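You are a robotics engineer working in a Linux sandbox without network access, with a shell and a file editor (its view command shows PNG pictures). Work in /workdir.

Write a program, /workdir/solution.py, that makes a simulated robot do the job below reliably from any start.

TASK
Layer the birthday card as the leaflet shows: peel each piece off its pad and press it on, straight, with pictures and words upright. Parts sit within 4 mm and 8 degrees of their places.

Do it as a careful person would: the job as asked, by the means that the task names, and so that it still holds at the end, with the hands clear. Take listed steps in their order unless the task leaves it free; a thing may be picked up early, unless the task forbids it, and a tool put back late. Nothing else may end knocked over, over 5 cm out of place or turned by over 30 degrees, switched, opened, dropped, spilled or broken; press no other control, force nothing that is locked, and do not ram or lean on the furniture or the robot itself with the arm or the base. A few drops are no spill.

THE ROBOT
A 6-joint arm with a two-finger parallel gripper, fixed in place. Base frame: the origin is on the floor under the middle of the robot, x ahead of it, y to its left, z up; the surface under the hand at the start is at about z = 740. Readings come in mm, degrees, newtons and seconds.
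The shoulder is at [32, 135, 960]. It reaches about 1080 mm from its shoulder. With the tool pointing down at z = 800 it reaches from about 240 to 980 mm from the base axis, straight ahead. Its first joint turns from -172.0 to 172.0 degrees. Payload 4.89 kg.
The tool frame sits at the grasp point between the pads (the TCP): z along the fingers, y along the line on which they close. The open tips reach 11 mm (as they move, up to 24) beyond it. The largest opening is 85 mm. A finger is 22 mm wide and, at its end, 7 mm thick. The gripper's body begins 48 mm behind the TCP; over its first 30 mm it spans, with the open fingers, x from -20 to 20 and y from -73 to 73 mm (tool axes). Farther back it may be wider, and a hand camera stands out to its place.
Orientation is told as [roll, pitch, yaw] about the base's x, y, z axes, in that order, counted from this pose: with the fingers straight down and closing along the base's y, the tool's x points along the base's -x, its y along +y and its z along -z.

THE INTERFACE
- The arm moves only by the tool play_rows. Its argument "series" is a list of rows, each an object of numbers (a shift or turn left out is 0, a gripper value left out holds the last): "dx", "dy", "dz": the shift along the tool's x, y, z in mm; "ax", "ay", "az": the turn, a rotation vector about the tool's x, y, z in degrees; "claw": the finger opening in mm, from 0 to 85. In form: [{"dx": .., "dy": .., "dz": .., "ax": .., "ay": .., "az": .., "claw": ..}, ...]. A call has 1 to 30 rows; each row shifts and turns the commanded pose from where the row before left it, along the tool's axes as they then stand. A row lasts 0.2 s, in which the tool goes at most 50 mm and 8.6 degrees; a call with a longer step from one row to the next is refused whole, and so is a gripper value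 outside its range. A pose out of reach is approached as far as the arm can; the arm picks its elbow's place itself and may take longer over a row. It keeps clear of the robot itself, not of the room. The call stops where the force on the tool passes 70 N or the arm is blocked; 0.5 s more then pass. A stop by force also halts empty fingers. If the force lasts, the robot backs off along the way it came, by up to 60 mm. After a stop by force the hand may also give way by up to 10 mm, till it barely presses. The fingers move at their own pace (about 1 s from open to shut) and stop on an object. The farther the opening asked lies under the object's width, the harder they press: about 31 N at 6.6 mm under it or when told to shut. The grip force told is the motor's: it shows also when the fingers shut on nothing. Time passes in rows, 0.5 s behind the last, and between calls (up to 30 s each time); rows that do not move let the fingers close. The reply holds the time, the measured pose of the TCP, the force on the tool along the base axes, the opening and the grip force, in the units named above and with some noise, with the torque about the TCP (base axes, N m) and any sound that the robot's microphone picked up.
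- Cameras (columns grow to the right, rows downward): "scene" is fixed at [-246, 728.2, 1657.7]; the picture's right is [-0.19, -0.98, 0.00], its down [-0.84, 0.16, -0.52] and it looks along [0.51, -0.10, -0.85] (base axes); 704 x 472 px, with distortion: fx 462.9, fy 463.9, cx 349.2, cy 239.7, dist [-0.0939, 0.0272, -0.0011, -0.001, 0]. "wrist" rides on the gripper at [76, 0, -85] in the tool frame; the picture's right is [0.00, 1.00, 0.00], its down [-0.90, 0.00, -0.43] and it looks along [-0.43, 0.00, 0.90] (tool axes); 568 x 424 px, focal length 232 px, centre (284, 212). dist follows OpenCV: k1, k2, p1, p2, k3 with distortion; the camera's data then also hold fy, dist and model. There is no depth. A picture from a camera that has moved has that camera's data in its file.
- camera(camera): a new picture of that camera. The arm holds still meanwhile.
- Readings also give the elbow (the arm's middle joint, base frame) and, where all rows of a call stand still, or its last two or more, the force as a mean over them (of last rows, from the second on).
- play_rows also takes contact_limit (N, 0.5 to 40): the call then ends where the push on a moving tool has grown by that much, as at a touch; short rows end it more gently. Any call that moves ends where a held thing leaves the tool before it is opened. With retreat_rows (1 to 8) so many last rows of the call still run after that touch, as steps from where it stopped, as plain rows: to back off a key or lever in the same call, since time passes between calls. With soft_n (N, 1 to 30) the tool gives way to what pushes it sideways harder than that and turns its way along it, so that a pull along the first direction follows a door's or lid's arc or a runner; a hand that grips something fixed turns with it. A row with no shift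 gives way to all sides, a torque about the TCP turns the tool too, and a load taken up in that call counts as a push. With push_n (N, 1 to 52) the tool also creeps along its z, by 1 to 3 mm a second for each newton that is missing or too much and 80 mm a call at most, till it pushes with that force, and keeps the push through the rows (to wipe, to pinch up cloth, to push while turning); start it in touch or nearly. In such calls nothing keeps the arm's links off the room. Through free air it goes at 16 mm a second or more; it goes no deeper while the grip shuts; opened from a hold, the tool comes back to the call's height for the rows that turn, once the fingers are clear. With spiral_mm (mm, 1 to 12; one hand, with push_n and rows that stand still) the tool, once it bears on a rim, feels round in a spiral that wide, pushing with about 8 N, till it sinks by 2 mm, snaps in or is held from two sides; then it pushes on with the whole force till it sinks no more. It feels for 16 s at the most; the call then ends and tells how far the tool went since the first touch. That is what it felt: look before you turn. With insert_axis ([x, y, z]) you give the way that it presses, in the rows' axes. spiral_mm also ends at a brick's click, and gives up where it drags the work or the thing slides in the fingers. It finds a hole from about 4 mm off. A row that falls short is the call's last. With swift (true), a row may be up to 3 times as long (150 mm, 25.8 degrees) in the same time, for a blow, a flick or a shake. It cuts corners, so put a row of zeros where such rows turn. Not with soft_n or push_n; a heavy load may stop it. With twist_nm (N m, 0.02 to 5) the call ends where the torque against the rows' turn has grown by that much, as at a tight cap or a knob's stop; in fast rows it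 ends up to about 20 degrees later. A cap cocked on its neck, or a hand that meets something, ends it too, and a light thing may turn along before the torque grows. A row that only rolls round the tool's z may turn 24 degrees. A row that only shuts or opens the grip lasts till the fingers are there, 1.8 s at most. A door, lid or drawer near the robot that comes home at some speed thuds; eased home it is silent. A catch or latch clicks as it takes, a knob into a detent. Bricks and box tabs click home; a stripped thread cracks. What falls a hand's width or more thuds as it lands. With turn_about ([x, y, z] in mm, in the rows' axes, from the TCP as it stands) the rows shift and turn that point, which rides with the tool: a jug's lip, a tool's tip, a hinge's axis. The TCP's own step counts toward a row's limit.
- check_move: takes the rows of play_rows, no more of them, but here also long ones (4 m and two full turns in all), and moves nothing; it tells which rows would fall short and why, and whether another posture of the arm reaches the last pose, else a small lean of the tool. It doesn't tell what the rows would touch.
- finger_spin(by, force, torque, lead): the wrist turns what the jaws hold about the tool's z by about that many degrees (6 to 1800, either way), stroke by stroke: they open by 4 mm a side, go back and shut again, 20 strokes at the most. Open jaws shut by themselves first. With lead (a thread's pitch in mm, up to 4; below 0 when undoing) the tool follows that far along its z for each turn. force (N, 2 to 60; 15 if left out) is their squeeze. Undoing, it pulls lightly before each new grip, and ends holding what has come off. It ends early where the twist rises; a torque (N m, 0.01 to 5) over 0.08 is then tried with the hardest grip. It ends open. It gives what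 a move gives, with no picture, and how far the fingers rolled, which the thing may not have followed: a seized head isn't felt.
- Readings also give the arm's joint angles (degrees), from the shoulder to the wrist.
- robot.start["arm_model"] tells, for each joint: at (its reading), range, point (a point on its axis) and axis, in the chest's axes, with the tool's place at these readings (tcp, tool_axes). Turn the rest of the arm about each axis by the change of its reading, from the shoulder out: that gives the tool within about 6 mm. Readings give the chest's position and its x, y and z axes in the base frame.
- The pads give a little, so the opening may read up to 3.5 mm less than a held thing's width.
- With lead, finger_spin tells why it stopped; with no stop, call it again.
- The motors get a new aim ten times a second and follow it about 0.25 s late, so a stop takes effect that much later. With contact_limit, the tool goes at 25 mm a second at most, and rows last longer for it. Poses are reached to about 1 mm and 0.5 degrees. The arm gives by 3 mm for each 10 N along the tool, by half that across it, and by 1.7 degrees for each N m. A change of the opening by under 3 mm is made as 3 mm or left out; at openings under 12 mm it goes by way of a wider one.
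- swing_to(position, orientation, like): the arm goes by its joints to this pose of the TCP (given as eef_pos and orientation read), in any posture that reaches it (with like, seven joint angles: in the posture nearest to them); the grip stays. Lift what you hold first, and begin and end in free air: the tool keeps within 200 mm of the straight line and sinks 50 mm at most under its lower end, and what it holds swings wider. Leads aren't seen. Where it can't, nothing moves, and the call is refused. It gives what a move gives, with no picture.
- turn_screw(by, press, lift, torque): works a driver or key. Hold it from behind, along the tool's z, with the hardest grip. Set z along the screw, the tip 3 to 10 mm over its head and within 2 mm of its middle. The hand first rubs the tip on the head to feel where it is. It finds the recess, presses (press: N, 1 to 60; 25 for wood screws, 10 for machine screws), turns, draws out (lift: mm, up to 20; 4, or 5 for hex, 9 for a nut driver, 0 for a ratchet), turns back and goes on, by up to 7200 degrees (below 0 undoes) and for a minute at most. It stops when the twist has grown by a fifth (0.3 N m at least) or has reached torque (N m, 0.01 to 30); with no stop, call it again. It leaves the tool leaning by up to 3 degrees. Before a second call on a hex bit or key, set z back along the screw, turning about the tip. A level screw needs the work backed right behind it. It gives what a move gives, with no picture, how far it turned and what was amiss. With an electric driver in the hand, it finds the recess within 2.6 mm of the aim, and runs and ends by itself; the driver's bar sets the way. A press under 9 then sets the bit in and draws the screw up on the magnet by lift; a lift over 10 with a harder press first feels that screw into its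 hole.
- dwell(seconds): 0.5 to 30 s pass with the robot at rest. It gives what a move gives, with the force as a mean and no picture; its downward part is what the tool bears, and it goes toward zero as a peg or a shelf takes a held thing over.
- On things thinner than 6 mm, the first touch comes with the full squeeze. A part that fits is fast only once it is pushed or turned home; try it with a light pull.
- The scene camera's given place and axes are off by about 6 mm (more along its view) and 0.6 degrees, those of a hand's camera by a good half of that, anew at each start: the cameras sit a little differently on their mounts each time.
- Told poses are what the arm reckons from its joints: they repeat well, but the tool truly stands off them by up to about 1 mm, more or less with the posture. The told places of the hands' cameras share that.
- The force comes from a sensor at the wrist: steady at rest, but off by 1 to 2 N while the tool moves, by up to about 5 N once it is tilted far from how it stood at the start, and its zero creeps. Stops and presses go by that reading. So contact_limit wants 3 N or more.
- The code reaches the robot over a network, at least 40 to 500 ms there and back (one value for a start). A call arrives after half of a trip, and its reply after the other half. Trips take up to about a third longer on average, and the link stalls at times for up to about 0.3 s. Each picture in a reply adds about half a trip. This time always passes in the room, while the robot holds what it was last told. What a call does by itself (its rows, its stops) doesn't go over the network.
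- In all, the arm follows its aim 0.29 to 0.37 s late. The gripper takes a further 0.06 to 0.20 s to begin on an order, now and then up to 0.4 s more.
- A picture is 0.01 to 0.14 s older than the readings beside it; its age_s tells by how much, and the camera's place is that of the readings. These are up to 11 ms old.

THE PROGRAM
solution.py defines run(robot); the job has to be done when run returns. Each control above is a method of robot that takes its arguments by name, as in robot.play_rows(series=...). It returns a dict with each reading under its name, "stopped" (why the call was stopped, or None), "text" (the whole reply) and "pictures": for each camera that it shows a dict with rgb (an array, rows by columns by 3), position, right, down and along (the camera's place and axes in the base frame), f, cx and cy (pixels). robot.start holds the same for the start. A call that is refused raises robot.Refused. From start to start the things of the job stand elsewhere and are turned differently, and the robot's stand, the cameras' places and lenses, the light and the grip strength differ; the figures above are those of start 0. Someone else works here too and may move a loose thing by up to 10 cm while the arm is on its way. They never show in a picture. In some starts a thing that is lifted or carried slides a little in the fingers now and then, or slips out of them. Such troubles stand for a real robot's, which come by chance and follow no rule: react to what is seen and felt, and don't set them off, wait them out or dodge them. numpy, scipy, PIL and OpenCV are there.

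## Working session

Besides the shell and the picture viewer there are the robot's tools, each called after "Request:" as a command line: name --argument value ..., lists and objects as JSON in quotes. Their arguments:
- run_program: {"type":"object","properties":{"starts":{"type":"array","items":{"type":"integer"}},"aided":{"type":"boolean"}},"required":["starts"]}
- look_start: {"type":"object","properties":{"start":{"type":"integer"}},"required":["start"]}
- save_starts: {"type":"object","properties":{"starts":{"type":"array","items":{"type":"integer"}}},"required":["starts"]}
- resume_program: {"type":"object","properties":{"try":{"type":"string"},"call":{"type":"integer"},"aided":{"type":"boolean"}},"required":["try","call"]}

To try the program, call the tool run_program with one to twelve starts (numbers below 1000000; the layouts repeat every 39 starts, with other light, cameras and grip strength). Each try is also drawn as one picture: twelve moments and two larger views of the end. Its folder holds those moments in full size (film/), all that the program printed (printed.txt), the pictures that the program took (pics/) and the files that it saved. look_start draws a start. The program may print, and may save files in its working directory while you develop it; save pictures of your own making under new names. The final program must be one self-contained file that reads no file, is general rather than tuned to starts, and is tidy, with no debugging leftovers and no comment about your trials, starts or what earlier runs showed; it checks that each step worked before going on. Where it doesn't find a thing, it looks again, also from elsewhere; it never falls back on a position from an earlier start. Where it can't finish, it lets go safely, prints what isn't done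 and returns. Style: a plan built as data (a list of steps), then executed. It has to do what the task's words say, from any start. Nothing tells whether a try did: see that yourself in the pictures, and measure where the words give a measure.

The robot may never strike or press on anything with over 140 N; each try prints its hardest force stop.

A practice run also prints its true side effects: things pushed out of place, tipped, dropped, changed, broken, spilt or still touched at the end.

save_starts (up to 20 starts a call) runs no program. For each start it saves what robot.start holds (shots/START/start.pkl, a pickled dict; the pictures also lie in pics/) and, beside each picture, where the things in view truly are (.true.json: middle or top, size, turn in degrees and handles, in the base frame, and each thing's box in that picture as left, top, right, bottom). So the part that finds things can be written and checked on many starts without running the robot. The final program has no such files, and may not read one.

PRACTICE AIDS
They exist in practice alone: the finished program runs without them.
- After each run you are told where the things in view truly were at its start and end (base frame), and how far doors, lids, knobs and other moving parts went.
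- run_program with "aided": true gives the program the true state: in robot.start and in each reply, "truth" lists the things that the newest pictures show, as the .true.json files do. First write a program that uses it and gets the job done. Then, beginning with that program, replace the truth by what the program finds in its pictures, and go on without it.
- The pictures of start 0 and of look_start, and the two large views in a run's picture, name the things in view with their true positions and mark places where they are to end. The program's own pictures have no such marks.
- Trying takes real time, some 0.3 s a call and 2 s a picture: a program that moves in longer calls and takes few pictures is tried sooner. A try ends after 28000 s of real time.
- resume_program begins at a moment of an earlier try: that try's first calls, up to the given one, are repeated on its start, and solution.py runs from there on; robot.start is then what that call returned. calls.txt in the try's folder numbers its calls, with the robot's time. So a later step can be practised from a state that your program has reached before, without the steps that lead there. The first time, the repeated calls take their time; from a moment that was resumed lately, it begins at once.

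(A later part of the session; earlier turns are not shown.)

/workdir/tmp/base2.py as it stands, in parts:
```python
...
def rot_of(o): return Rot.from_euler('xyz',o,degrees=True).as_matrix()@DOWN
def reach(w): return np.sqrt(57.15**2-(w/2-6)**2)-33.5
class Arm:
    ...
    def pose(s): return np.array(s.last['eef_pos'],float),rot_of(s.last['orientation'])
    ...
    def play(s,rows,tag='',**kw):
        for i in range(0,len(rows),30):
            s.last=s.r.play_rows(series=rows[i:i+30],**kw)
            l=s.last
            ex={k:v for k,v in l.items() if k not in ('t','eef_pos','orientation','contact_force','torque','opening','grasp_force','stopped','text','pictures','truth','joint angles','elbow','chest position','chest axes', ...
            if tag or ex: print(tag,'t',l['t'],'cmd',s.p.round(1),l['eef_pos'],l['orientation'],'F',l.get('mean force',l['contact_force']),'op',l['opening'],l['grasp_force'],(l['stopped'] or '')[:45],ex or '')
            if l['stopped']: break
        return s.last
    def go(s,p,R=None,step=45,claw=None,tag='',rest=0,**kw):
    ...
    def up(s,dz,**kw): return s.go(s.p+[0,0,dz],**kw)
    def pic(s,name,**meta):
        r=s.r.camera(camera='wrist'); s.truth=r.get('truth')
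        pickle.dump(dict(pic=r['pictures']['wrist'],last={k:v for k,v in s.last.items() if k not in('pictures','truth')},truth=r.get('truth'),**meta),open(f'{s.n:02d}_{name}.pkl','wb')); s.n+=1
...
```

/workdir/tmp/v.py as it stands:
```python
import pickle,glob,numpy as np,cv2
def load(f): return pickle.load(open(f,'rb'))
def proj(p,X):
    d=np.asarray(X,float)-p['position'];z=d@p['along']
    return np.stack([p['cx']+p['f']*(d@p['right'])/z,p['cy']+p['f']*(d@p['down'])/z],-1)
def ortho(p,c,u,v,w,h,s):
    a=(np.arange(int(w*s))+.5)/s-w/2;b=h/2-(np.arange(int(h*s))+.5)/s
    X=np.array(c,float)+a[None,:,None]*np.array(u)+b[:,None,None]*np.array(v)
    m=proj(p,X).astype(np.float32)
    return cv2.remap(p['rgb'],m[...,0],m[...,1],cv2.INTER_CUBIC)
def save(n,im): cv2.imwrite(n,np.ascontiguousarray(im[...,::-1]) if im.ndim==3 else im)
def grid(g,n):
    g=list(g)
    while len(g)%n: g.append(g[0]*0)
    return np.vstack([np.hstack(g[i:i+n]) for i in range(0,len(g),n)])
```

```bash
cd /workdir; sed -n '/^def run/,$p' runs/015_start30/solution.py | cut -c1-220; sed -n '/^def run/,$p' runs/016_start1/solution.py | cut -c1-220;  tail -c 600 runs/016_start1/printed.txt; cat > tmp/a.py <<'E'
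import sys; sys.path.insert(0,'tmp')
from v import *
ims=[]
for f in sorted(glob.glob('runs/018_start27/*lost*.pkl'))+sorted(glob.glob('runs/018_start14/*hand_rose.pkl'))[:1]+sorted(glob.glob('runs/018_start14/*hand_bow.pkl'))+sorted(glob.glob('runs/018_start14/*hand_mug.pkl'))+sorted(glob.glob('runs/018_start14/*hand_sent.pkl')):
    im=load(f)['pic']['rgb']; r=(70,220) if 'lost' in f else (170,320)
    ims.append(cv2.resize(im[r[0]:r[1],209:359],None,fx=3,fy=3,interpolation=cv2.INTER_CUBIC))
save('tmp/o.png',grid(ims,4))
E
python tmp/a.py
```

```text
def run(robot):
    a=Arm(robot)
    f=[t for t in robot.start['truth'] if 'foil' in t['name']][0]
    y=f['yaw']; u=np.array([np.cos(np.radians(y)),np.sin(np.radians(y)),0]); v=np.array([-u[1],u[0],0])
    c=np.array(f['centre'])+75*u-90*v; c[2]=0
    P=lambda a,b,z: c+a*u+b*v+[0,0,z]
    def near(name,p): return min([t for t in a.last['truth'] if name in t['name']],key=lambda t:np.linalg.norm((t['centre']-p)[:2]))
    a.go(P(0,-55,900),rot_of([0,0,y]))
    out=[]
    for name,src,w,t in [('mug',(255,30),39,0),('mug',(255,30),39,0),('purple',(175,30),26,0),('sent',(75,90),19,0),('dand',(-175,30),48,0)]:
        R=rot_of([0,0,y+t])
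        r=reach(w); a.go(P(*src,790+r),R,claw=w+8); res=''
        for depth in np.arange(0,5.1,.2):
            s=P(*src,764-depth+r)
            a.go(s+[0,0,4],R,step=8); a.go(s,R); a.play([{'claw':w-3},{'dz':0},{'dz':0}])
            t0=near(name,a.p); d=764+r-a.last['eef_pos'][2]
            a.play([{'claw':w+8}]); t=near(name,a.p)
            stuck=np.linalg.norm(np.array(t['centre'])-t0['centre'])>2.5
            res+=' %.1f%s'%(d,'*' if stuck else '')
            if t['tilt']>10: res+=' TILT'; break
        out.append(name+res); a.up(30)
    for name,src,w in [('foil',(-75,90),14),('floral',(-175,-70),20),('yellow',(335,30),8),('sent',(75,90),0)]:
        r=reach(w); a.go(P(*src,790+r),R,claw=w);a.play([{'claw':w}]); res=''
        for d in np.arange(1,8,.5):
            a.go(P(*src,768+r-d),R,step=1); F=a.last['contact_force'][2]
            a.go(P(*src,774+r),R,step=3); t=near(name,a.p)
            res+=' %.0f%s'%(F,'*' if t['centre'][2]>767 else '')
        out.append('press '+name+res); a.up(30)
    print('\n'.join(out))
def run(robot):
    a=Arm(robot)
    def S(): return [t for t in a.last['truth'] if t['name'][:4]=='sent'][0]
    def show(tag): print('>',tag,a.last['eef_pos'],a.last.get('mean force'),S()['centre'],S()['tilt'])
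    robot.camera(camera='wrist'); a.play([{'dz':0}]); 
    y=S()['yaw']; u=np.array([np.cos(np.radians(y)),np.sin(np.radians(y)),0]); v=np.array([-u[1],u[0],0])
    if a.p[2]<800:
        a.p[2]-=4; a.up(5,rest=3); show('up1')
        for i in range(4): a.go(a.p+u*1.5,rest=3); show('side')
        a.up(4,rest=3); show('up')
        return
    c=np.array(S()['centre']); R=rot_of([0,0,y]); rng=np.random.default_rng(0); out=[]
    import io,contextlib
    with contextlib.redirect_stdout(io.StringIO()):
      for w,n in ((6,120),(0,120)):
        a.go(c+[0,0,40],R,claw=w); a.play([{'claw':w}])
        for i in range(n):
            p=c+u*rng.uniform(-3,3)+v*rng.uniform(-1,1)+[0,0,2+reach(w)+4]
            a.go(p,R)
            if S()['centre'][2]>768.5: out.append((w,i,'cling')); break
            a.go(p-[0,0,10],R,step=1,contact_limit=4); a.up(-4,step=1,rest=2)
        out.append((w,i))
    print(out)
> up1 [251.2, 645.3, 793.6] [-0.45, 0.37, 0.0] [250.0, 646.0, 768.0] 0
> side [252.1, 643.9, 793.2] [-0.4, 0.5, 0.16] [250.0, 646.0, 767.0] 0
> side [253.1, 642.9, 793.2] [-0.22, 0.43, 0.24] [250.0, 646.0, 767.0] 0
> side [253.9, 642.1, 793.2] [-0.12, 0.39, -0.06] [250.0, 646.0, 767.0] 0
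> side [254.8, 640.3, 793.1] [-0.18, 0.67, 0.0] [250.0, 646.0, 767.0] 0
> up [254.8, 640.3, 797.3] [-0.97, 0.48, -0.4] [250.0, 646.0, 767.0] 0
```

View /workdir/tmp/o.png

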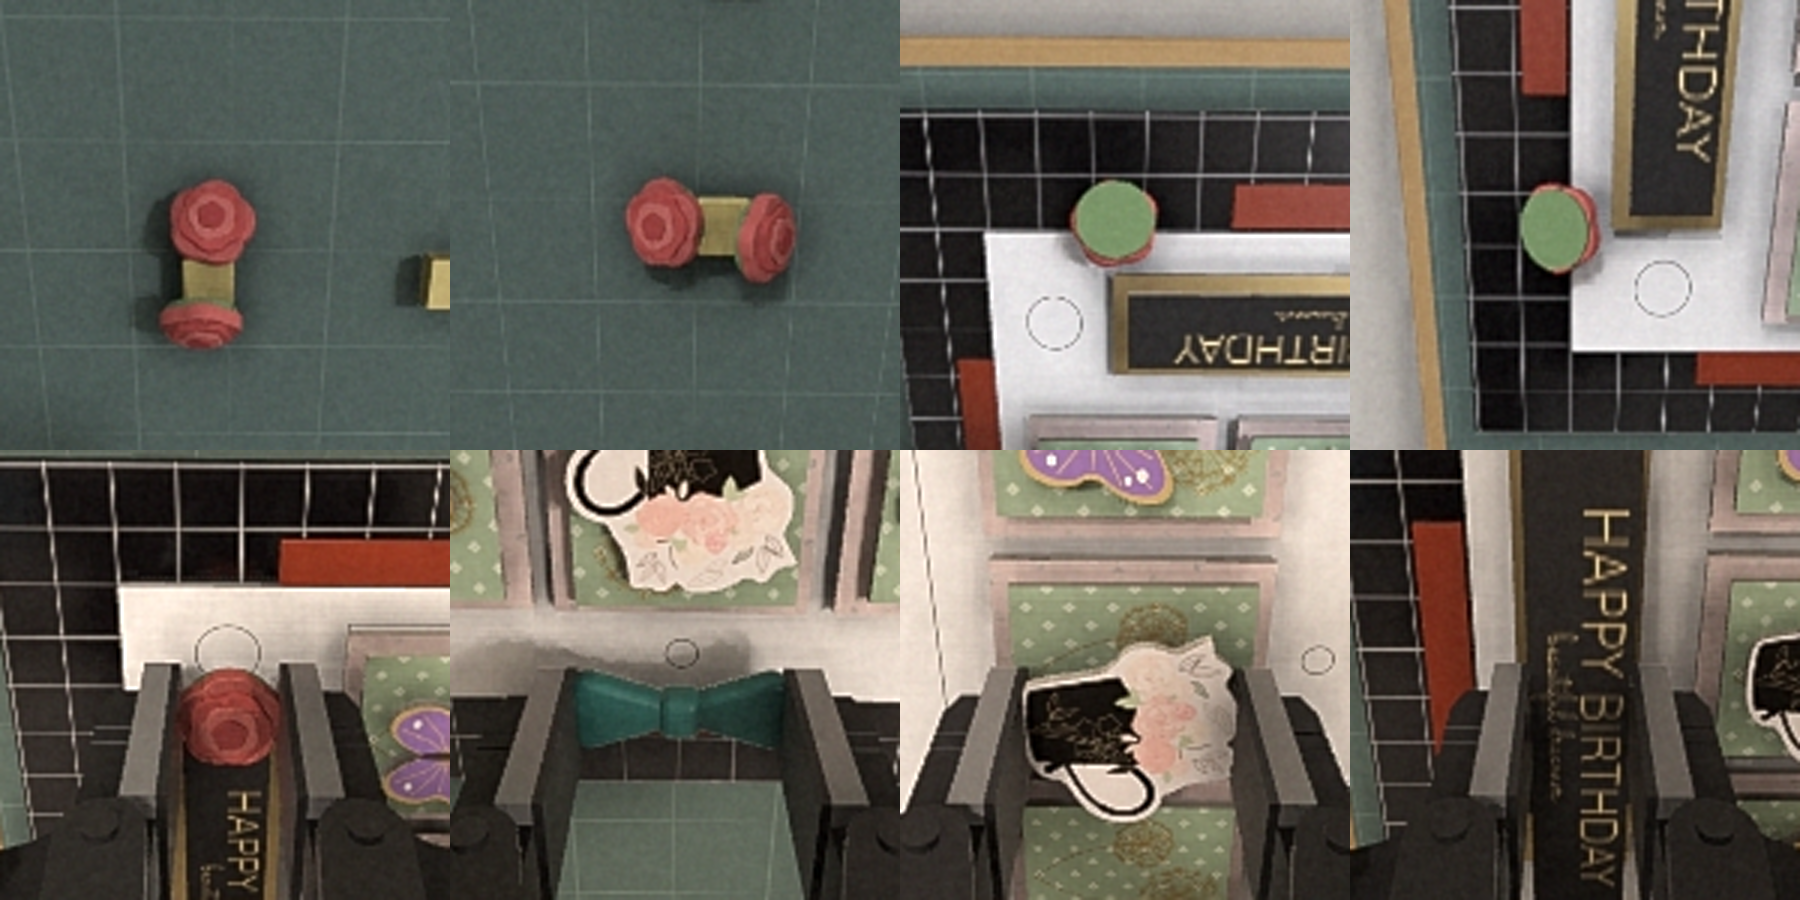

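```bash
cd /workdir; cp tmp/base2.py solution.py; cat >> solution.py <<'E'
def run(robot):
    a=Arm(robot); a.pic('x'); rng=np.random.default_rng(0)
    f=[t for t in a.truth if 'blank' in t['name']][0]
    y=f['yaw']; u=np.array([np.cos(np.radians(y)),np.sin(np.radians(y)),0]); v=np.array([-u[1],u[0],0])
    c=np.array(f['centre']); c[2]=0
    P=lambda a,b,z: c+a*u+b*v+[0,0,z]
    def near(name,p): return min([t for t in a.last['truth'] if name in t['name']],key=lambda t:np.linalg.norm((t['centre']-p)[:2]))
    R=rot_of([0,0,y]); J=lambda: np.r_[rng.uniform(-1,1,2),0]
    for name,at,w,turn in [('rose',(73,-41),20,0),('bow',(0,54.5),39,90)]:
        out=[]; Rg=rot_of([0,0,y+turn]); r=reach(w)
        a.go(P(*at,785+r),Rg,claw=w+9)
        for i in range(14):
            h=[.8,1.4,2][i%3]
            a.go(P(*at,761.3+h+r),step=5,rest=1); a.play([{'claw':w+3},{'claw':w-3}]); op=a.last['opening']; z0=a.pose()[0][2]-r
            a.up(2,step=1); a.go(a.p+5*u,step=2); a.go(a.p-5*u,step=2); a.up(2,step=1); b0=near('blank',a.p)['foot_top_z'][1]
            a.up(-8,step=1,contact_limit=5); a.up(-2,step=1,rest=3); F=a.last['mean force'][2]; z1=a.pose()[0][2]-r
            b1=0
            if i%2: a.go([*a.p[:2],z1+r+2.5],step=1,rest=1); b1=near('blank',a.p)['foot_top_z'][1]
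            a.go([*a.p[:2],z1+r],step=1,rest=1); t0=near(name,a.p)['centre']
            a.play([{'claw':w+7}]); t=near(name,a.p); mv=np.linalg.norm(np.array(t['centre'])-t0)
            out.append('%.1f>%.1f F%.0f op%.0f b%d/%d mv%.0f'%(z0-761,z1-761,F,op,b0-761,max(b1-761,-1),mv))
            if t['tilt']>3: out.append('TILT'); break
        print(name,'; '.join(out)); a.up(25,step=5)
    for name,at,top,w,off,n in [('purple',(-56,6),773.3,5,0,30),('mug',(0,12),773.3,5,0,30),('yellow',(56,6),773.3,5,0,20),('rose',(-73,-41),770.4,24,-15.5,20),('rose',(-73,-41),770.4,3,0,15)]:
        r=reach(w); a.go(P(at[0],at[1]+off,top+r+15),R,claw=w,rest=4); z0=near(name,P(*at,0))['centre'][2]; ok=True
        for i in range(n):
            a.go(P(at[0],at[1]+off,top+r+2.5)+J(),step=5); a.up(-6.5,step=1.5,rest=2); F=a.last['contact_force'][2]; a.go([*a.p[:2],top+r+2.5],step=2,rest=1)
            if near(name,P(*at,0))['centre'][2]>z0+1: ok=False; break
        print(name,w,i+1,ok,F)
        if not ok: return
        a.up(12)
E
```

```text
(no output)
```

Request:
resume_program --try "018_start14" --call 364 --aided true

```text
start 14: the program ran to its end; ended at 1419 s after 570 calls; force stops 0; side effects: bc rose0 is still touched; picture: runs/022_start14/film.png
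truly, at the start (base frame, mm): floral mat middle [145.0, 788.0, 766.0], turned -45.0 degrees; dandelion tile middle [216.0, 859.0, 766.0], turned -45.0 degrees; floral mat middle [87.0, 846.0, 766.0], turned -45.0 degrees; dandelion tile middle [158.0, 917.0, 766.0], turned -45.0 degrees; floral mat middle [29.0, 904.0, 766.0], turned -45.0 degrees; dandelion tile middle [100.0, 975.0, 766.0], turned -45.0 degrees; mug topper middle [519.0, 555.0, 766.0], turned -45.0 degrees; purple butterfly topper middle [463.0, 612.0, 766.0], turned -45.0 degrees; yellow butterfly topper middle [576.0, 499.0, 766.0], turned -45.0 degrees; champagne foil strip middle [329.0, 831.0, 766.0], turned -45.0 degrees; sentiment strip middle [435.0, 725.0, 766.0], turned -45.0 degrees; paper rose middle [392.0, 541.0, 769.0], turned -45.0 degrees; paper rose middle [435.0, 499.0, 769.0], turned -45.0 degrees; resin bow middle [491.0, 442.0, 768.0], turned -45.0 degrees; penciled card blank middle [279.0, 675.0, 760.0], turned -45.0 degrees; card making board middle [318.0, 714.0, 752.0], turned -45.0 degrees
truly, at the end (base frame, mm): dandelion tile middle [327.0, 646.0, 767.0], turned -45.0 degrees; floral mat middle [288.0, 684.0, 764.0], turned -45.0 degrees; floral mat middle [249.0, 723.0, 765.0], turned -45.0 degrees; dandelion tile middle [247.0, 724.0, 769.0], turned -44.0 degrees; purple butterfly topper middle [245.0, 719.0, 773.0], turned -45.0 degrees; champagne foil strip middle [250.0, 647.0, 764.0], turned -45.0 degrees; sentiment strip middle [251.0, 647.0, 768.0], turned -45.0 degrees; paper rose middle [200.0, 698.0, 768.0], turned -45.0 degrees; paper rose middle [303.0, 596.0, 766.0], turned -45.0 degrees; resin bow middle [318.0, 713.0, 766.0], turned -45.0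 degrees; penciled card blank middle [280.0, 676.0, 761.0], turned -45.0 degrees; card making board middle [318.0, 715.0, 752.0], turned -45.0 degrees; birthday card leaflet middle [499.0, 927.0, 873.0], turned -44.0 degrees
rose 1.0>1.2 F5 op20 b0/-1 mv0; 2.0>2.0 F4 op20 b0/0 mv0; 2.1>1.9 F4 op20 b0/-1 mv1; 1.1>1.1 F4 op20 b0/0 mv0; 1.9>1.8 F4 op20 b0/-1 mv0; 1.8>1.5 F4 op20 b0/0 mv1; 0.9>0.9 F4 op20 b0/-1 mv0; 1.8>1.7 F4 op20 b0/0 mv0; 2.8>2.8 F4 op20 b0/-1 mv0; 0.7>0.9 F4 op20 b0/0 mv1; 1.8>1.8 F4 op20 b0/-1 mv0; 1.7>1.5 F4 op20 b0/0 mv0; 1.8>1.5 F4 op20 b0/-1 mv0; 1.5>1.5 F4 op20 b0/0 mv0
bow 1.7>1.8 F3 op39 b0/-1 mv0; 1.8>1.7 F4 op39 b0/0 mv0; 3.1>3.0 F3 op39 b0/-1 mv0; 1.1>0.8 F3 op39 b0/0 mv0; 1.2>1.0 F4 op39 b0/-1 mv0; 2.3>2.3 F3 op39 b0/0 mv0; 1.4>1.5 F3 op39 b0/-1 mv0; 1.5>1.5 F4 op39 b0/0 mv0; 2.5>2.5 F4 op39 b0/-1 mv0; 0.8>1.0 F3 op39 b0/0 mv0; 2.1>2.1 F4 op39 b0/-1 mv0; 2.1>1.8 F4 op39 b0/0 mv0; 1.1>1.2 F4 op39 b0/-1 mv0; 1.1>1.2 F3 op39 b0/0 mv0
purple 5 30 True 7.5
mug 5 30 True 8.2
yellow 5 20 True 6.9
rose 24 8 False 7.3
```

```bash
cd /workdir; cp tmp/base2.py solution.py; cat >> solution.py <<'E'
def run(robot):
    a=Arm(robot); rng=np.random.default_rng(0)
    f=[t for t in robot.start['truth'] if 'foil' in t['name']][0]
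    y=f['yaw']; u=np.array([np.cos(np.radians(y)),np.sin(np.radians(y)),0]); v=np.array([-u[1],u[0],0])
    c=np.array(f['centre'])+75*u-90*v; c[2]=0
    P=lambda a,b,z: c+a*u+b*v+[0,0,z]
    def near(name,p): return min([t for t in a.last['truth'] if name in t['name']],key=lambda t:np.linalg.norm((t['centre']-p)[:2]))
    card=lambda: np.r_[near('blank',c)['centre'][:2],0]
    R=rot_of([0,0,y]); a.go(P(200,-55,950),R); a.pic('x'); a.up(-1)
    at=P(175,-70,0); out=[]
    for push in (None,0,2,4,7,None,0,2,4,7):
        a.go(P(0,-55,780+reach(12)),R,claw=12); a.up(-14,step=5); a.up(-10,step=1,contact_limit=4); a.up(-1.5); a.go(a.p-4*v,step=1); a.up(20,step=5)
        d=card()+73*u-41*v
        t=near('rose',at)
        if t['tilt']>10: print('tilted',t); break
        s=np.r_[t['centre'][:2],t['foot_top_z'][0]+reach(20)+1.5]
        a.go(s+[0,0,18],R,claw=32); a.go(s,step=5,rest=1); a.play([{'claw':23},{'claw':17}])
        a.up(1.5); a.go(a.p+6*u,step=1); a.up(8,step=4); a.go(d+[0,0,a.p[2]],step=20); a.go([*a.p[:2],764+reach(20)],step=3,rest=1); at=d; F=0
        if push is not None: a.up(-8,step=.6,contact_limit=4); a.up(-push-.01,step=1,rest=4); F=a.last['mean force'][2]; a.up(push+.01,step=1)
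        a.play([{'claw':27}]); a.up(20,step=8); c0=card(); r0=np.array(near('rose',d)['centre'])
        s=np.r_[r0[:2],764.5+reach(0)]-20*v
        a.go(s+[0,0,12],claw=0,rest=3); a.go(s,step=5,rest=1); a.go(s+7*v,step=.4,rest=2)
        out.append((push,F,'card at',float(round((c0-c)@v)),'moved',float(round((card()-c0)@v)),'turn',near('blank',c)['yaw']-y,'rose moved',float(round((near('rose',d)['centre']-r0)@v))))
        a.go(a.p-4*v,step=2); a.up(14)
    for o in out: print(*o)
E
```

```text
(no output)
```

Request:
run_program --starts '[31]' --aided true

```text
start 31: the program ran to its end; ended at 398 s after 237 calls; force stops 0; side effects: none; picture: runs/023_start31/film.png
truly, at the start (base frame, mm): floral mat middle [560.0, 505.0, 766.0], turned -90.0 degrees; dandelion tile middle [660.0, 505.0, 766.0], turned -90.0 degrees; floral mat middle [560.0, 587.0, 766.0], turned -90.0 degrees; dandelion tile middle [660.0, 587.0, 766.0], turned -90.0 degrees; floral mat middle [560.0, 669.0, 766.0], turned -90.0 degrees; dandelion tile middle [660.0, 669.0, 766.0], turned -90.0 degrees; mug topper middle [660.0, 75.0, 766.0], turned -90.0 degrees; purple butterfly topper middle [660.0, 155.0, 766.0], turned -90.0 degrees; yellow butterfly topper middle [660.0, -5.0, 766.0], turned -90.0 degrees; champagne foil strip middle [720.0, 405.0, 766.0], turned -90.0 degrees; sentiment strip middle [720.0, 255.0, 766.0], turned -90.0 degrees; paper rose middle [560.0, 155.0, 769.0], turned -90.0 degrees; paper rose middle [560.0, 95.0, 769.0], turned -90.0 degrees; resin bow middle [560.0, 15.0, 768.0], turned -90.0 degrees; penciled card blank middle [575.0, 330.0, 760.0], turned -90.0 degrees; card making board middle [630.0, 330.0, 752.0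], turned -90.0 degrees
truly, at the end (base frame, mm): floral mat middle [560.0, 505.0, 766.0], turned -90.0 degrees; dandelion tile middle [660.0, 505.0, 766.0], turned -90.0 degrees; floral mat middle [560.0, 587.0, 766.0], turned -90.0 degrees; dandelion tile middle [660.0, 587.0, 766.0], turned -90.0 degrees; floral mat middle [560.0, 669.0, 766.0], turned -90.0 degrees; dandelion tile middle [660.0, 669.0, 766.0], turned -90.0 degrees; mug topper middle [660.0, 75.0, 766.0], turned -90.0 degrees; purple butterfly topper middle [660.0, 155.0, 766.0], turned -90.0 degrees; champagne foil strip middle [720.0, 405.0, 766.0], turned -90.0 degrees; sentiment strip middle [720.0, 255.0, 766.0], turned -90.0 degrees; paper rose middle [537.0, 257.0, 765.0], turned -79.0 degrees; penciled card blank middle [575.0, 330.0, 760.0], turned -89.0 degrees; card making board middle [630.0, 330.0, 752.0], turned -90.0 degrees; birthday card leaflet middle [917.0, 342.0, 873.0], turned -91.0 degrees
None 0 card at -56.0 moved 0.0 turn 0.0 rose moved 3.0
0 0.38 card at -56.0 moved 0.0 turn 0.0 rose moved 4.0
2 5.31 card at -56.0 moved 1.0 turn 1.0 rose moved 2.0
4 10.18 card at -55.0 moved 0.0 turn 1.0 rose moved 3.0
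7 14.43 card at -55.0 moved 0.0 turn 1.0 rose moved 3.0
None 0 card at -55.0 moved 0.0 turn 1.0 rose moved 3.0
0 0.01 card at -55.0 moved 0.0 turn 1.0 rose moved 3.0
2 4.79 card at -55.0 moved 0.0 turn 1.0 rose moved 0.0
4 10.25 card at -55.0 moved 0.0 turn 1.0 rose moved 3.0
7 15.48 card at -55.0 moved 0.0 turn 1.0 rose moved 3.0
```

```bash
cd /workdir; mkdir -p src; cat > src/10_head.py <<'E'
"""Layers the birthday card: takes each piece off its pad, lays it on its place and presses it on."""
from dataclasses import dataclass, field, replace

import cv2
import numpy as np
from scipy.optimize import least_squares
from scipy.spatial.transform import Rotation

# The kit. Lengths are in mm; x runs to the card's right and y to its top.

TABLE_Z = 740.0
BOARD_SIZE, BOARD_THICKNESS = (800.0, 320.0), 15.0
PLATE_SIZE = (228.0, 176.0)
CARD_SIZE, CARD_THICKNESS = (178.0, 127.0), 2.0
CARD_ON_BOARD = np.array([0.0, -55.0, 6.0])
E
cat > src/30_geom.py <<'E'


# Geometry.

UP = np.array([0.0, 0.0, 1.0])


class Trouble(Exception):
    """A step that cannot be carried out."""


def turn(axis, degrees):
    return Rotation.from_rotvec(np.radians(degrees) * np.asarray(axis, float)).as_matrix()


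def wrap(angle, period=360.0):
    return (angle + period / 2) % period - period / 2


def spatial(points):
    """Gives flat points a height of zero."""
    points = np.asarray(points, float)
    return points if points.shape[-1] == 3 else np.concatenate([points, 0 * points[..., :1]], -1)


@dataclass(frozen=True)
class Pose:
    """The middle of a thing's top face and its turn about the vertical."""
    at: np.ndarray
    yaw: float = 0.0

    @property
    def axes(self):
        return turn(UP, self.yaw)

    def world(self, points):
        return self.at + spatial(points) @ self.axes.T

    def local(self, points):
        return (np.asarray(points) - self.at) @ self.axes


def rim(outline, count):
    """Evenly spaced points on a counter-clockwise outline, and their outward normals."""
    corners = np.asarray(outline, float)
    sides = np.roll(corners, -1, 0) - corners
    lengths = np.linalg.norm(sides, axis=1)
    ends = np.cumsum(lengths)
    way = (np.arange(count) + 0.5) * ends[-1] / count
    side = np.searchsorted(ends, way)
    along = sides[side] / lengths[side, None]
    points = corners[side] + along * (way - ends[side] + lengths[side])[:, None]
    return points, along[:, ::-1] * [1, -1]


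def lattice(half_x, half_y, step):
    """Rows by columns of flat points about the origin."""
    xs, ys = (np.arange(-(half // step), half // step + 1) * step for half in (half_x, half_y))
    return np.stack(np.meshgrid(xs, ys), -1)
E
cat > src/40_see.py <<'E'


# Pictures.

FINGER_ROW = 232


class View:
    """A picture as brightness, redness and yellowness on a log scale, with its camera's data."""

    def __init__(self, picture, on_wrist):
        self.picture = picture
        self.mount = np.zeros(6)
        self.last_row = FINGER_ROW if on_wrist else picture["rgb"].shape[0] - 2
        self.tones = tones(cv2.GaussianBlur(picture["rgb"].astype(np.float32), (0, 0), 0.6))

    def camera(self):
        """The camera's place and axes, corrected by the error of its mount."""
        axes = np.array([self.picture[key] for key in ("right", "down", "along")], float).T
        place = self.picture["position"] + axes @ self.mount[:3]
        return place, axes @ turn(self.mount[3:], 1.0)

    def pixels(self, points):
        place, axes = self.camera()
        ray = (points - place) @ axes
        flat = ray[..., :2] / np.maximum(ray[..., 2:], 1.0)
        k1, k2 = self.picture.get("dist", (0.0, 0.0))[:2]
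        if k1 or k2:
            r2 = np.minimum((flat ** 2).sum(-1, keepdims=True), 1.5)
            flat = flat * (1 + k1 * r2 + k2 * r2 ** 2)
        f = self.picture["f"]
        return flat * [f, self.picture.get("fy", f)] + [self.picture["cx"], self.picture["cy"]]

    def points(self, pixels, z):
        """Where the wrist camera's rays through these pixels meet the level z."""
        place, axes = self.camera()
        flat = (pixels - [self.picture["cx"], self.picture["cy"]]) / self.picture["f"]
        rays = (spatial(flat) + UP) @ axes.T
        return place + rays * (z - place[2]) / rays[:, 2:]

    def sample(self, points):
        """The tones at points of the room, and which of those points are in clear view."""
        pixels = self.pixels(points).astype(np.float32)
        seen = (pixels >= 1).all(-1) & (pixels <= [self.tones.shape[1] - 2, self.last_row]).all(-1)
        rows = np.resize(pixels, (-(-seen.size // 4096), 4096, 2))
        found = cv2.remap(self.tones, rows, None, cv2.INTER_LINEAR, borderMode=cv2.BORDER_REPLICATE)
        return found.reshape(-1, 3)[:seen.size].reshape(*seen.shape, 3), seen


def tones(rgb):
    red, green, blue = np.moveaxis(np.log(np.asarray(rgb, np.float32) + 12), -1, 0)
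    return np.stack([(red + green + blue) / 3, red - green, (red + green) / 2 - blue], -1)


def board_drawing(points):
    """The tones of the bare board at flat points about the card's middle."""
    drawing = np.empty((*points.shape[:-1], 3), np.float32)
    drawing[:] = tones(TABLE_GREY)
    for middle, size, colour in ((-CARD_ON_BOARD[:2], BOARD_SIZE, BOARD_GREEN),
                                 (0.0, PLATE_SIZE, BLACK), (0.0, CARD_SIZE, WHITE)):
        drawing[(np.abs(points - middle) < np.divide(size, 2)).all(-1)] = tones(colour)
    return drawing


def find_board(view):
    """The card's rough pose, from the best match of the whole board anywhere in reach, or None."""
    step, level = 8.0, TABLE_Z + BOARD_THICKNESS + CARD_ON_BOARD[2]
    room, patch = spatial(lattice(1500, 1500, step)) + level * UP, lattice(500, 500, step)
    image, seen = view.sample(room)
    seen, margin = seen.astype(np.float32), len(patch) // 2
    best, found = 0.45, None

    def total(field_, kernel):
        return cv2.matchTemplate(field_, kernel, cv2.TM_CCORR)

    for yaw in np.arange(-180.0, 180.0, 5.0):
        points = patch @ turn(UP, yaw)[:2, :2]
        mask = (np.abs(points + CARD_ON_BOARD[:2]) < np.divide(BOARD_SIZE, 2) + 32).all(-1)
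        mask, drawing = mask.astype(np.float32), board_drawing(points)
        count, score = np.maximum(total(seen, mask), 1.0), 0.0
        for channel in (0, 1):
            a, b = image[..., channel], drawing[..., channel]
            sum_a, sum_b = total(a * seen, mask), total(seen, b * mask)
            spread_a = total(a * a * seen, mask) - sum_a ** 2 / count
            spread_b = total(seen, b * b * mask) - sum_b ** 2 / count
            shared = total(a * seen, b * mask) - sum_a * sum_b / count
            score += shared / np.sqrt(np.maximum(spread_a, 2.0) * np.maximum(spread_b, 2.0)) / 2
        score *= np.minimum(1.0, count / (0.6 * mask.sum()))
        row, column = np.unravel_index(score.argmax(), score.shape)
        if score[row, column] > best:
            best, found = score[row, column], Pose(room[row + margin, column + margin], yaw)
    DEBUG['board'] = best  # DEV
    return found


def card_edges(view, card, span):
    """Where white steps to dark within span of the card's rim: pixels, rim points and normals."""
    points, normals = rim(box(*CARD_SIZE), 160)
    step = 0.25
    ways = np.arange(-span - 2.5, span + 2.5, step)
    found, seen = view.sample(card.world(points[:, None] + normals[:, None] * ways[:, None]))
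    taps = np.arange(-10, 11)
    kernel = -np.sign(taps) * np.exp(-(taps / 6.0) ** 2)
    fall = cv2.filter2D(np.exp(found[..., 0]), -1, kernel[None] / kernel[:10].sum())[:, 10:-10]
    peak = fall.argmax(1)
    clear = seen.all(1) & (fall.max(1) > 35) & (peak > 0) & (peak < fall.shape[1] - 1)
    edges = card.world(points + normals * ways[10 + peak, None])
    return view.pixels(edges[clear]), points[clear], normals[clear]


def edge_gaps(view, card, edges):
    """How far the edges seen lie outside the card's rim; a side that faces the camera adds to it."""
    pixels, points, normals = edges
    eye = card.local(view.camera()[0])
    facing = np.maximum(((eye[:2] - points) * normals).sum(1), 0) / eye[2]
    gaps = ((card.local(view.points(pixels, card.at[2]))[:, :2] - points) * normals).sum(1)
    return gaps - facing * CARD_THICKNESS / 2


def fit_card(view, card, spans=(4.0, 1.5)):
    """The card's pose from its edges near where they are expected, or None."""
    for span in spans:
        edges = card_edges(view, card, span)
        if len(edges[0]) < 25:
            return None

        def moved(x):
            return Pose(card.at + [x[0], x[1], 0], card.yaw + x[2])

        fit = least_squares(lambda x: np.r_[edge_gaps(view, moved(x), edges), 0.3 * x / span],
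                            np.zeros(3), loss="soft_l1", f_scale=0.3)
        card = moved(fit.x)
    sound = np.abs(fit.fun[:-3]) < 0.8
    across = np.abs(edges[2][sound]).sum(0)
    DEBUG['card'] = (len(sound), sound.sum(), across, np.std(fit.fun[:-3][sound]))  # DEV
    return card if sound.sum() >= 25 and across.min() >= 6 else None


def fit_mount(views, cards, level, level_doubt):
    """The error of the wrist camera's mount that brings all views of the card to one pose."""
    edges = [card_edges(view, card, 1.5) for view, card in zip(views, cards)]
    start = np.r_[views[0].mount, cards[-1].at[:2], level, cards[-1].yaw]

    def gaps(x):
        for view in views:
            view.mount = x[:6]
        found = [edge_gaps(view, Pose(x[6:9], x[9]), seen) for view, seen in zip(views, edges)]
        return np.concatenate([*found, x[:3] / 8.0, x[3:6] / 0.8, [(x[8] - level) / level_doubt]])

    x = least_squares(gaps, start, loss="soft_l1", f_scale=0.5).x
    DEBUG['mount'] = np.std(gaps(x))  # DEV
    return x[:6], Pose(x[6:9], x[9])
E
cat > src/20_kit.py <<'E'
DEBUG = {}  # DEV

# Colours as they show where the card shows as WHITE.
WHITE, BLACK = (200, 200, 200), (30, 30, 30)
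TABLE_GREY, BOARD_GREEN = (175, 175, 175), (68, 92, 88)


def box(width, height, x=0.0, y=0.0):
    return [(x + i * width / 2, y + j * height / 2) for i, j in ((1, 1), (-1, 1), (-1, -1), (1, -1))]
E
cat > src/make.sh <<'E'
#!/bin/bash
# make.sh dev -> solution.py with DEV lines and hooks; make.sh final -> clean solution.py; always tmp/sol.py (dev)
cd /workdir
cat src/[1-8]*.py > tmp/sol.py
if [ "$1" = dev ]; then cat src/[1-9]*.py > solution.py; fi
if [ "$1" = final ]; then cat src/[1-8]*.py | grep -v '# DEV$' > solution.py; fi
E
chmod +x src/make.sh; src/make.sh; cat > tmp/t_board.py <<'E'
import sys,json,time; sys.path.insert(0,'tmp')
from v import *; import sol; from sol import *
for n in range(0,39):
    s=load(f'shots/{n}/start.pkl'); T=json.load(open(glob.glob(f'shots/{n}/pics/*scene.true.json')[0]))['things']
    f=[t for t in T if 'foil' in t['name']][0]; c=Pose(np.array(f['centre']),f['yaw']).world([75,-145,-5])
    out=[]
    for cam in ('scene','wrist'):
        t=time.time(); p=find_board(View(s['pictures'][cam],cam=='wrist'))
        out.append('%.2f '%DEBUG['board']+('-' if p is None else '%.0f/%.0f'%(np.linalg.norm(p.at-c),wrap(p.yaw-f['yaw']))))
    print(n,*out,'%.1fs'%(time.time()-t),end=' | ')
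E
python tmp/t_board.py
```

```text
0 0.67 5/0 0.45 - 1.1s | 1 0.67 15/0 0.45 - 1.0s | 2 0.68 9/0 0.45 - 1.0s | 3 0.67 10/0 0.54 5/0 1.0s | 4 0.68 8/0 0.45 - 1.0s | 5 0.71 15/0 0.47 8/-5 1.0s | 6 0.68 9/0 0.45 - 1.0s | 7 0.64 11/0 0.49 2/0 1.0s | 8 0.59 17/0 0.45 - 1.0s | 9 0.67 22/0 0.45 - 1.0s | 10 0.67 8/0 0.45 - 1.1s | 11 0.64 9/0 0.45 - 1.1s | 12 0.67 10/0 0.45 - 1.1s | 13 0.59 4/0 0.45 - 1.1s | 14 0.68 14/0 0.45 - 1.1s | 15 0.70 4/0 0.45 - 1.1s | 16 0.60 9/0 0.45 - 1.1s | 17 0.67 11/0 0.45 - 1.1s | 18 0.67 4/0 0.45 - 1.1s | 19 0.62 9/0 0.45 - 1.1s | 20 0.66 9/0 0.45 - 1.1s | 21 0.68 1/0 0.45 - 1.1s | 22 0.68 21/0 0.45 - 1.1s | 23 0.66 15/0 0.45 - 1.1s | 24 0.68 30/0 0.61 9/0 1.1s | 25 0.66 4/0 0.46 7/0 1.0s | 26 0.64 14/0 0.53 8/0 1.1s | 27 0.65 3/0 0.45 - 1.1s | 28 0.69 5/0 0.45 - 1.1s | 29 0.69 8/0 0.45 - 1.2s | 30 0.65 10/0 0.45 - 1.1s | 31 0.67 27/0 0.52 6/0 1.2s | 32 0.64 8/0 0.45 - 1.1s | 33 0.68 10/0 0.45 - 1.2s | 34 0.62 14/0 0.45 - 1.0s | 35 0.63 7/0 0.45 - 1.1s | 36 0.68 16/0 0.45 - 1.0s | 37 0.57 2/0 0.45 - 1.0s | 38 0.69 3/0 0.46 3/0 1.1s | 
```

```bash
cd /workdir; cat > tmp/t_cal.py <<'E'
import sys,json,time; sys.path.insert(0,'tmp')
from v import *; import sol; from sol import *
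np.set_printoptions(precision=2,suppress=True,linewidth=200)
M={}
for n in (16,14,15,0,27,31):
    fs=sorted(glob.glob(f'runs/018_start{n}/*.pkl')); D=[load(f) for f in fs]
    t=[t for t in D[0]['truth'] if 'blank' in t['name']][0]; true=Pose(np.array(t['centre'])+[0,0,1],t['yaw'])
    V=[View(d['pic'],True) for d in D[:5]]
    p=find_board(V[0]); print(n,'board',round(float(DEBUG['board']),2),true.local(p.at),p.yaw-true.yaw)
    cards=[]
    for v in V:
        p=fit_card(v,p,(14,6,2)); cards.append(p)
    for sel,doubt in ((slice(1,5),5),(slice(0,5),5),(slice(2,5),5),(slice(1,5),.05)):
        m,c=fit_mount(V[sel],cards[sel],761.3,doubt); print('   ',sel.start,doubt,m,true.local(c.at),round(c.yaw-true.yaw,2),round(DEBUG['mount'],2))
        for v in V: v.mount=np.zeros(6)
    M[n]=m; E=[]
    for f,d in zip(fs,D):
        if any(k in f for k in('hand','laid','done')):
            v=View(d['pic'],True); v.mount=m; q=fit_card(v,c); t=[t for t in d['truth'] if 'blank' in t['name']]
            if q is None: print('   none',f[-18:],DEBUG['card']); continue
            if t: E.append([*true.axes.T@(q.at-t[0]['centre']),q.yaw-t[0]['yaw'],'hand' in f])
    E=np.array(E)
    for k in (0,1): e=E[E[:,4]==k,:4]; print('   hand' if k else '   look',e.mean(0),e.std(0),np.abs(e).max(0))
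pickle.dump(M,open('tmp/mounts.pkl','wb'))
E
python tmp/t_cal.py
```

```text
16 board 0.63 [2. 1. 0.] 0.0
    1 5 [ 0.36  0.77  0.05  0.13  0.15 -0.72] [0.55 0.66 0.08] 0.45 0.2
    0 5 [ 1.19  0.77  0.19  0.15 -0.11 -0.57] [0.51 0.66 0.07] 0.22 0.26
    2 5 [ 1.39  0.79 -0.13  0.16 -0.25 -0.32] [0.38 0.48 0.19] -0.06 0.17
    1 0.05 [ 0.36  0.86 -0.15  0.13  0.15 -0.72] [0.55 0.66 0.3 ] 0.45 0.2
   none 06_hand_floral.pkl (58, np.int64(58), array([ 0., 58.]), np.float64(0.0974760997403364))
   none 11_laid_floral.pkl (82, np.int64(82), array([ 0., 82.]), np.float64(0.1404657430661322))
   none 12_done_floral.pkl (80, np.int64(80), array([ 0., 80.]), np.float64(0.15096983341649625))
   none 6/18_hand_dand.pkl (58, np.int64(58), array([ 0., 58.]), np.float64(0.09363651992082866))
   none 6/23_laid_dand.pkl (84, np.int64(84), array([ 0., 84.]), np.float64(0.14144923262104128))
   none 6/24_done_dand.pkl (83, np.int64(83), array([ 0., 83.]), np.float64(0.10256787339371719))
   none 16/35_laid_mug.pkl (86, np.int64(86), array([ 0., 86.]), np.float64(0.10725036983293412))
   none 16/36_done_mug.pkl (86, np.int64(86), array([ 0., 86.]), np.float64(0.11201762996627762))
   none 38_hand_yellow.pkl (60, np.int64(60), array([ 0., 60.]), np.float64(0.12441073255855707))
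   none 6/43_laid_foil.pkl (80, np.int64(80), array([ 0., 80.]), np.float64(0.15046389541034752))
   none 6/44_done_foil.pkl (81, np.int64(81), array([ 0., 81.]), np.float64(0.1357131125367075))
   none 6/47_laid_sent.pkl (84, np.int64(84), array([ 0., 84.]), np.float64(0.1257355511337534))
   none 6/48_done_sent.pkl (84, np.int64(84), array([ 0., 84.]), np.float64(0.13103371205263079))
   none 16/50_hand_bow.pkl (51, np.int64(51), array([51.,  0.]), np.float64(0.11727185957830086))
   none 6/58_hand_rose.pkl (60, np.int64(60), array([ 0., 60.]), np.float64(0.12432626335786767))
   look [0.63 0.54 1.3  0.47] [0.37 0.59 0.   0.1 ] [1.27 1.57 1.3  0.7 ]
   hand [0.37 0.92 1.3  0.46] [0.32 0.37 0.   0.12] [0.74 1.42 1.3  0.65]
14 board 0.64 [-2.83  4.24  0.  ] 0.0
    1 5 [-1.35 -2.04 -1.63  0.05  0.35 -0.79] [1.04 1.42 0.44] 0.6 0.17
    0 5 [-2.09 -2.52 -1.76 -0.09  0.55 -0.86] [1.05 1.38 0.52] 0.75 0.2
    2 5 [-0.74 -2.04 -1.48  0.09  0.13 -0.58] [0.95 1.37 0.27] 0.33 0.17
    1 0.05 [-1.36 -2.1  -1.5   0.05  0.35 -0.79] [1.04 1.42 0.3 ] 0.6 0.17
   none 06_hand_floral.pkl (57, np.int64(57), array([ 0., 57.]), np.float64(0.10683152893686806))
   none 11_laid_floral.pkl (82, np.int64(82), array([ 0., 82.]), np.float64(0.1031169143463039))
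   none 12_done_floral.pkl (82, np.int64(82), array([ 0., 82.]), np.float64(0.12201150613713391))
   none 4/18_hand_dand.pkl (58, np.int64(58), array([ 0., 58.]), np.float64(0.08886855499279088))
   none 14/35_laid_mug.pkl (84, np.int64(84), array([ 0., 84.]), np.float64(0.11711327030043825))
   none 14/36_done_mug.pkl (86, np.int64(86), array([ 0., 86.]), np.float64(0.10037883285898389))
   none 38_hand_yellow.pkl (60, np.int64(60), array([ 0., 60.]), np.float64(0.03166284780374248))
   none 4/43_laid_foil.pkl (81, np.int64(81), array([ 0., 81.]), np.float64(0.10786359517710706))
   none 4/44_done_foil.pkl (82, np.int64(82), array([ 0., 82.]), np.float64(0.09535749625443814))
   none 4/47_laid_sent.pkl (84, np.int64(84), array([ 0., 84.]), np.float64(0.10951766740776588))
   none 4/48_done_sent.pkl (82, np.int64(82), array([ 0., 82.]), np.float64(0.09633738170538265))
   none 14/50_hand_bow.pkl (49, np.int64(49), array([49.,  0.]), np.float64(0.10955456037324794))
   none 4/58_hand_rose.pkl (60, np.int64(59), array([ 0., 59.]), np.float64(0.0807525878924339))
   look [1.11 0.61 1.3  0.6 ] [0.35 0.71 0.   0.05] [1.59 1.9  1.3  0.68]
   hand [0.9  1.3  1.3  0.61] [0.48 0.59 0.   0.1 ] [1.55 2.56 1.3  0.7 ]
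15 board 0.65 [-0.71  3.54  0.  ] 0.0Traceback (most recent call last):
  File "/workdir/tmp/t_cal.py", line 12, in <module>
    p=fit_card(v,p,(14,6,2)); cards.append(p)
  File "/workdir/tmp/sol.py", line 206, in fit_card
    edges = card_edges(view, card, span)
  File "/workdir/tmp/sol.py", line 184, in card_edges
    found, seen = view.sample(card.world(points[:, None] + normals[:, None] * ways[:, None]))
                              ^^^^^^^^^^
AttributeError: 'NoneType' object has no attribute 'world'
```

```bash
cd /workdir; python - <<'E'
import re
s=open('src/40_see.py').read()
old=s[s.index("    fall = cv2.filter2D"):s.index("    edges = card.world(points + normals * ways")]
new='''    fall = cv2.filter2D(np.exp(found[..., 0]), -1, kernel[None] / kernel[:10].sum())
    fall = fall[:, 10:-10] * seen[:, :-20] * seen[:, 20:]
    peak = fall.argmax(1)
    clear = (fall.max(1) > 35) & (peak > 0) & (peak < fall.shape[1] - 1)
'''
s=s.replace(old,new).replace("return card if sound.sum() >= 25 and across.min() >= 6 else None","return card if sound.sum() >= max(25, 0.8 * len(sound)) else None").replace("    across = np.abs(edges[2][sound]).sum(0)\n","").replace("sound.sum(), across,","sound.sum(),")
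open('src/40_see.py','w').write(s)
E
src/make.sh; python tmp/t_cal.py; cat > tmp/a.py <<'E'
import sys; sys.path.insert(0,'tmp')
from v import *; from sol import *
M=load('tmp/mounts.pkl')
def crop(n,f,name,half=(34,34),step=1/3.):
    d=load(f); v=View(d['pic'],True); v.mount=M[n]; ref=d.get('at',d['last']['eef_pos'])
    t=min([t for t in d['truth'] if name in t['name']],key=lambda t:np.linalg.norm((np.array(t['centre'])-ref)[:2]))
    p=Pose(np.r_[t['centre'][:2],t['foot_top_z'][1]+.3],t['yaw']); m=v.pixels(p.world(lattice(*half,step)[::-1])).astype(np.float32)
    return cv2.remap(d['pic']['rgb'],m,None,cv2.INTER_CUBIC)
if __name__=='__main__':
  ims=[]
  for n in (14,27,15):
    for kind in ('laid','hand'):
        for name,i in (('floral',0),('floral',2),('dand',0),('purple',0),('mug',0),('yellow',0),('foil',0),('bow',0),('rose',0)):
            ims.append(crop(n,sorted(glob.glob(f'runs/018_start{n}/*{kind}_{name}.pkl'))[i],name))
  save('tmp/o.png',grid(ims,9))
E
cp tmp/a.py tmp/crop.py; python tmp/a.py
```

```text
16 board 0.63 [2. 1. 0.] 0.0
    1 5 [ 0.3   0.75  0.06  0.12  0.17 -0.74] [0.54 0.66 0.06] 0.48 0.21
    0 5 [ 1.14  0.76  0.2   0.14 -0.09 -0.59] [0.51 0.67 0.05] 0.25 0.27
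    2 5 [ 1.36  0.79 -0.14  0.16 -0.24 -0.34] [0.37 0.48 0.19] -0.05 0.18
    1 0.05 [ 0.3   0.85 -0.16  0.12  0.17 -0.74] [0.54 0.66 0.3 ] 0.48 0.21
   look [0.5  0.42 1.3  0.48] [0.45 0.57 0.   0.08] [1.3  1.6  1.3  0.74]
   hand [0.37 0.7  1.3  0.48] [0.36 0.48 0.   0.12] [0.74 1.46 1.3  0.68]
14 board 0.64 [-2.83  4.24  0.  ] 0.0
    1 5 [-1.42 -2.03 -1.66  0.05  0.37 -0.79] [1.03 1.42 0.45] 0.6 0.17
    0 5 [-2.09 -2.5  -1.8  -0.09  0.55 -0.85] [1.04 1.37 0.55] 0.73 0.2
    2 5 [-0.7  -2.05 -1.48  0.1   0.11 -0.54] [0.92 1.35 0.24] 0.29 0.17
    1 0.05 [-1.42 -2.1  -1.52  0.05  0.37 -0.79] [1.04 1.42 0.3 ] 0.6 0.17
   look [1.11 0.51 1.3  0.6 ] [0.32 0.63 0.   0.05] [1.74 1.92 1.3  0.69]
   hand [0.95 0.92 1.3  0.6 ] [0.39 0.72 0.   0.09] [1.55 2.58 1.3  0.71]
15 board 0.65 [-0.71  3.54  0.  ] 0.0Traceback (most recent call last):
  File "/workdir/tmp/t_cal.py", line 12, in <module>
    p=fit_card(v,p,(14,6,2)); cards.append(p)
  File "/workdir/tmp/sol.py", line 207, in fit_card
    edges = card_edges(view, card, span)
  File "/workdir/tmp/sol.py", line 184, in card_edges
    found, seen = view.sample(card.world(points[:, None] + normals[:, None] * ways[:, None]))
                              ^^^^^^^^^^
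AttributeError: 'NoneType' object has no attribute 'world'
Traceback (most recent call last):
  File "/workdir/tmp/a.py", line 3, in <module>
    M=load('tmp/mounts.pkl')
  File "/workdir/tmp/v.py", line 2, in load
    def load(f): return pickle.load(open(f,'rb'))
                                    ~~~~^^^^^^^^
FileNotFoundError: [Errno 2] No such file or directory: 'tmp/mounts.pkl'
```

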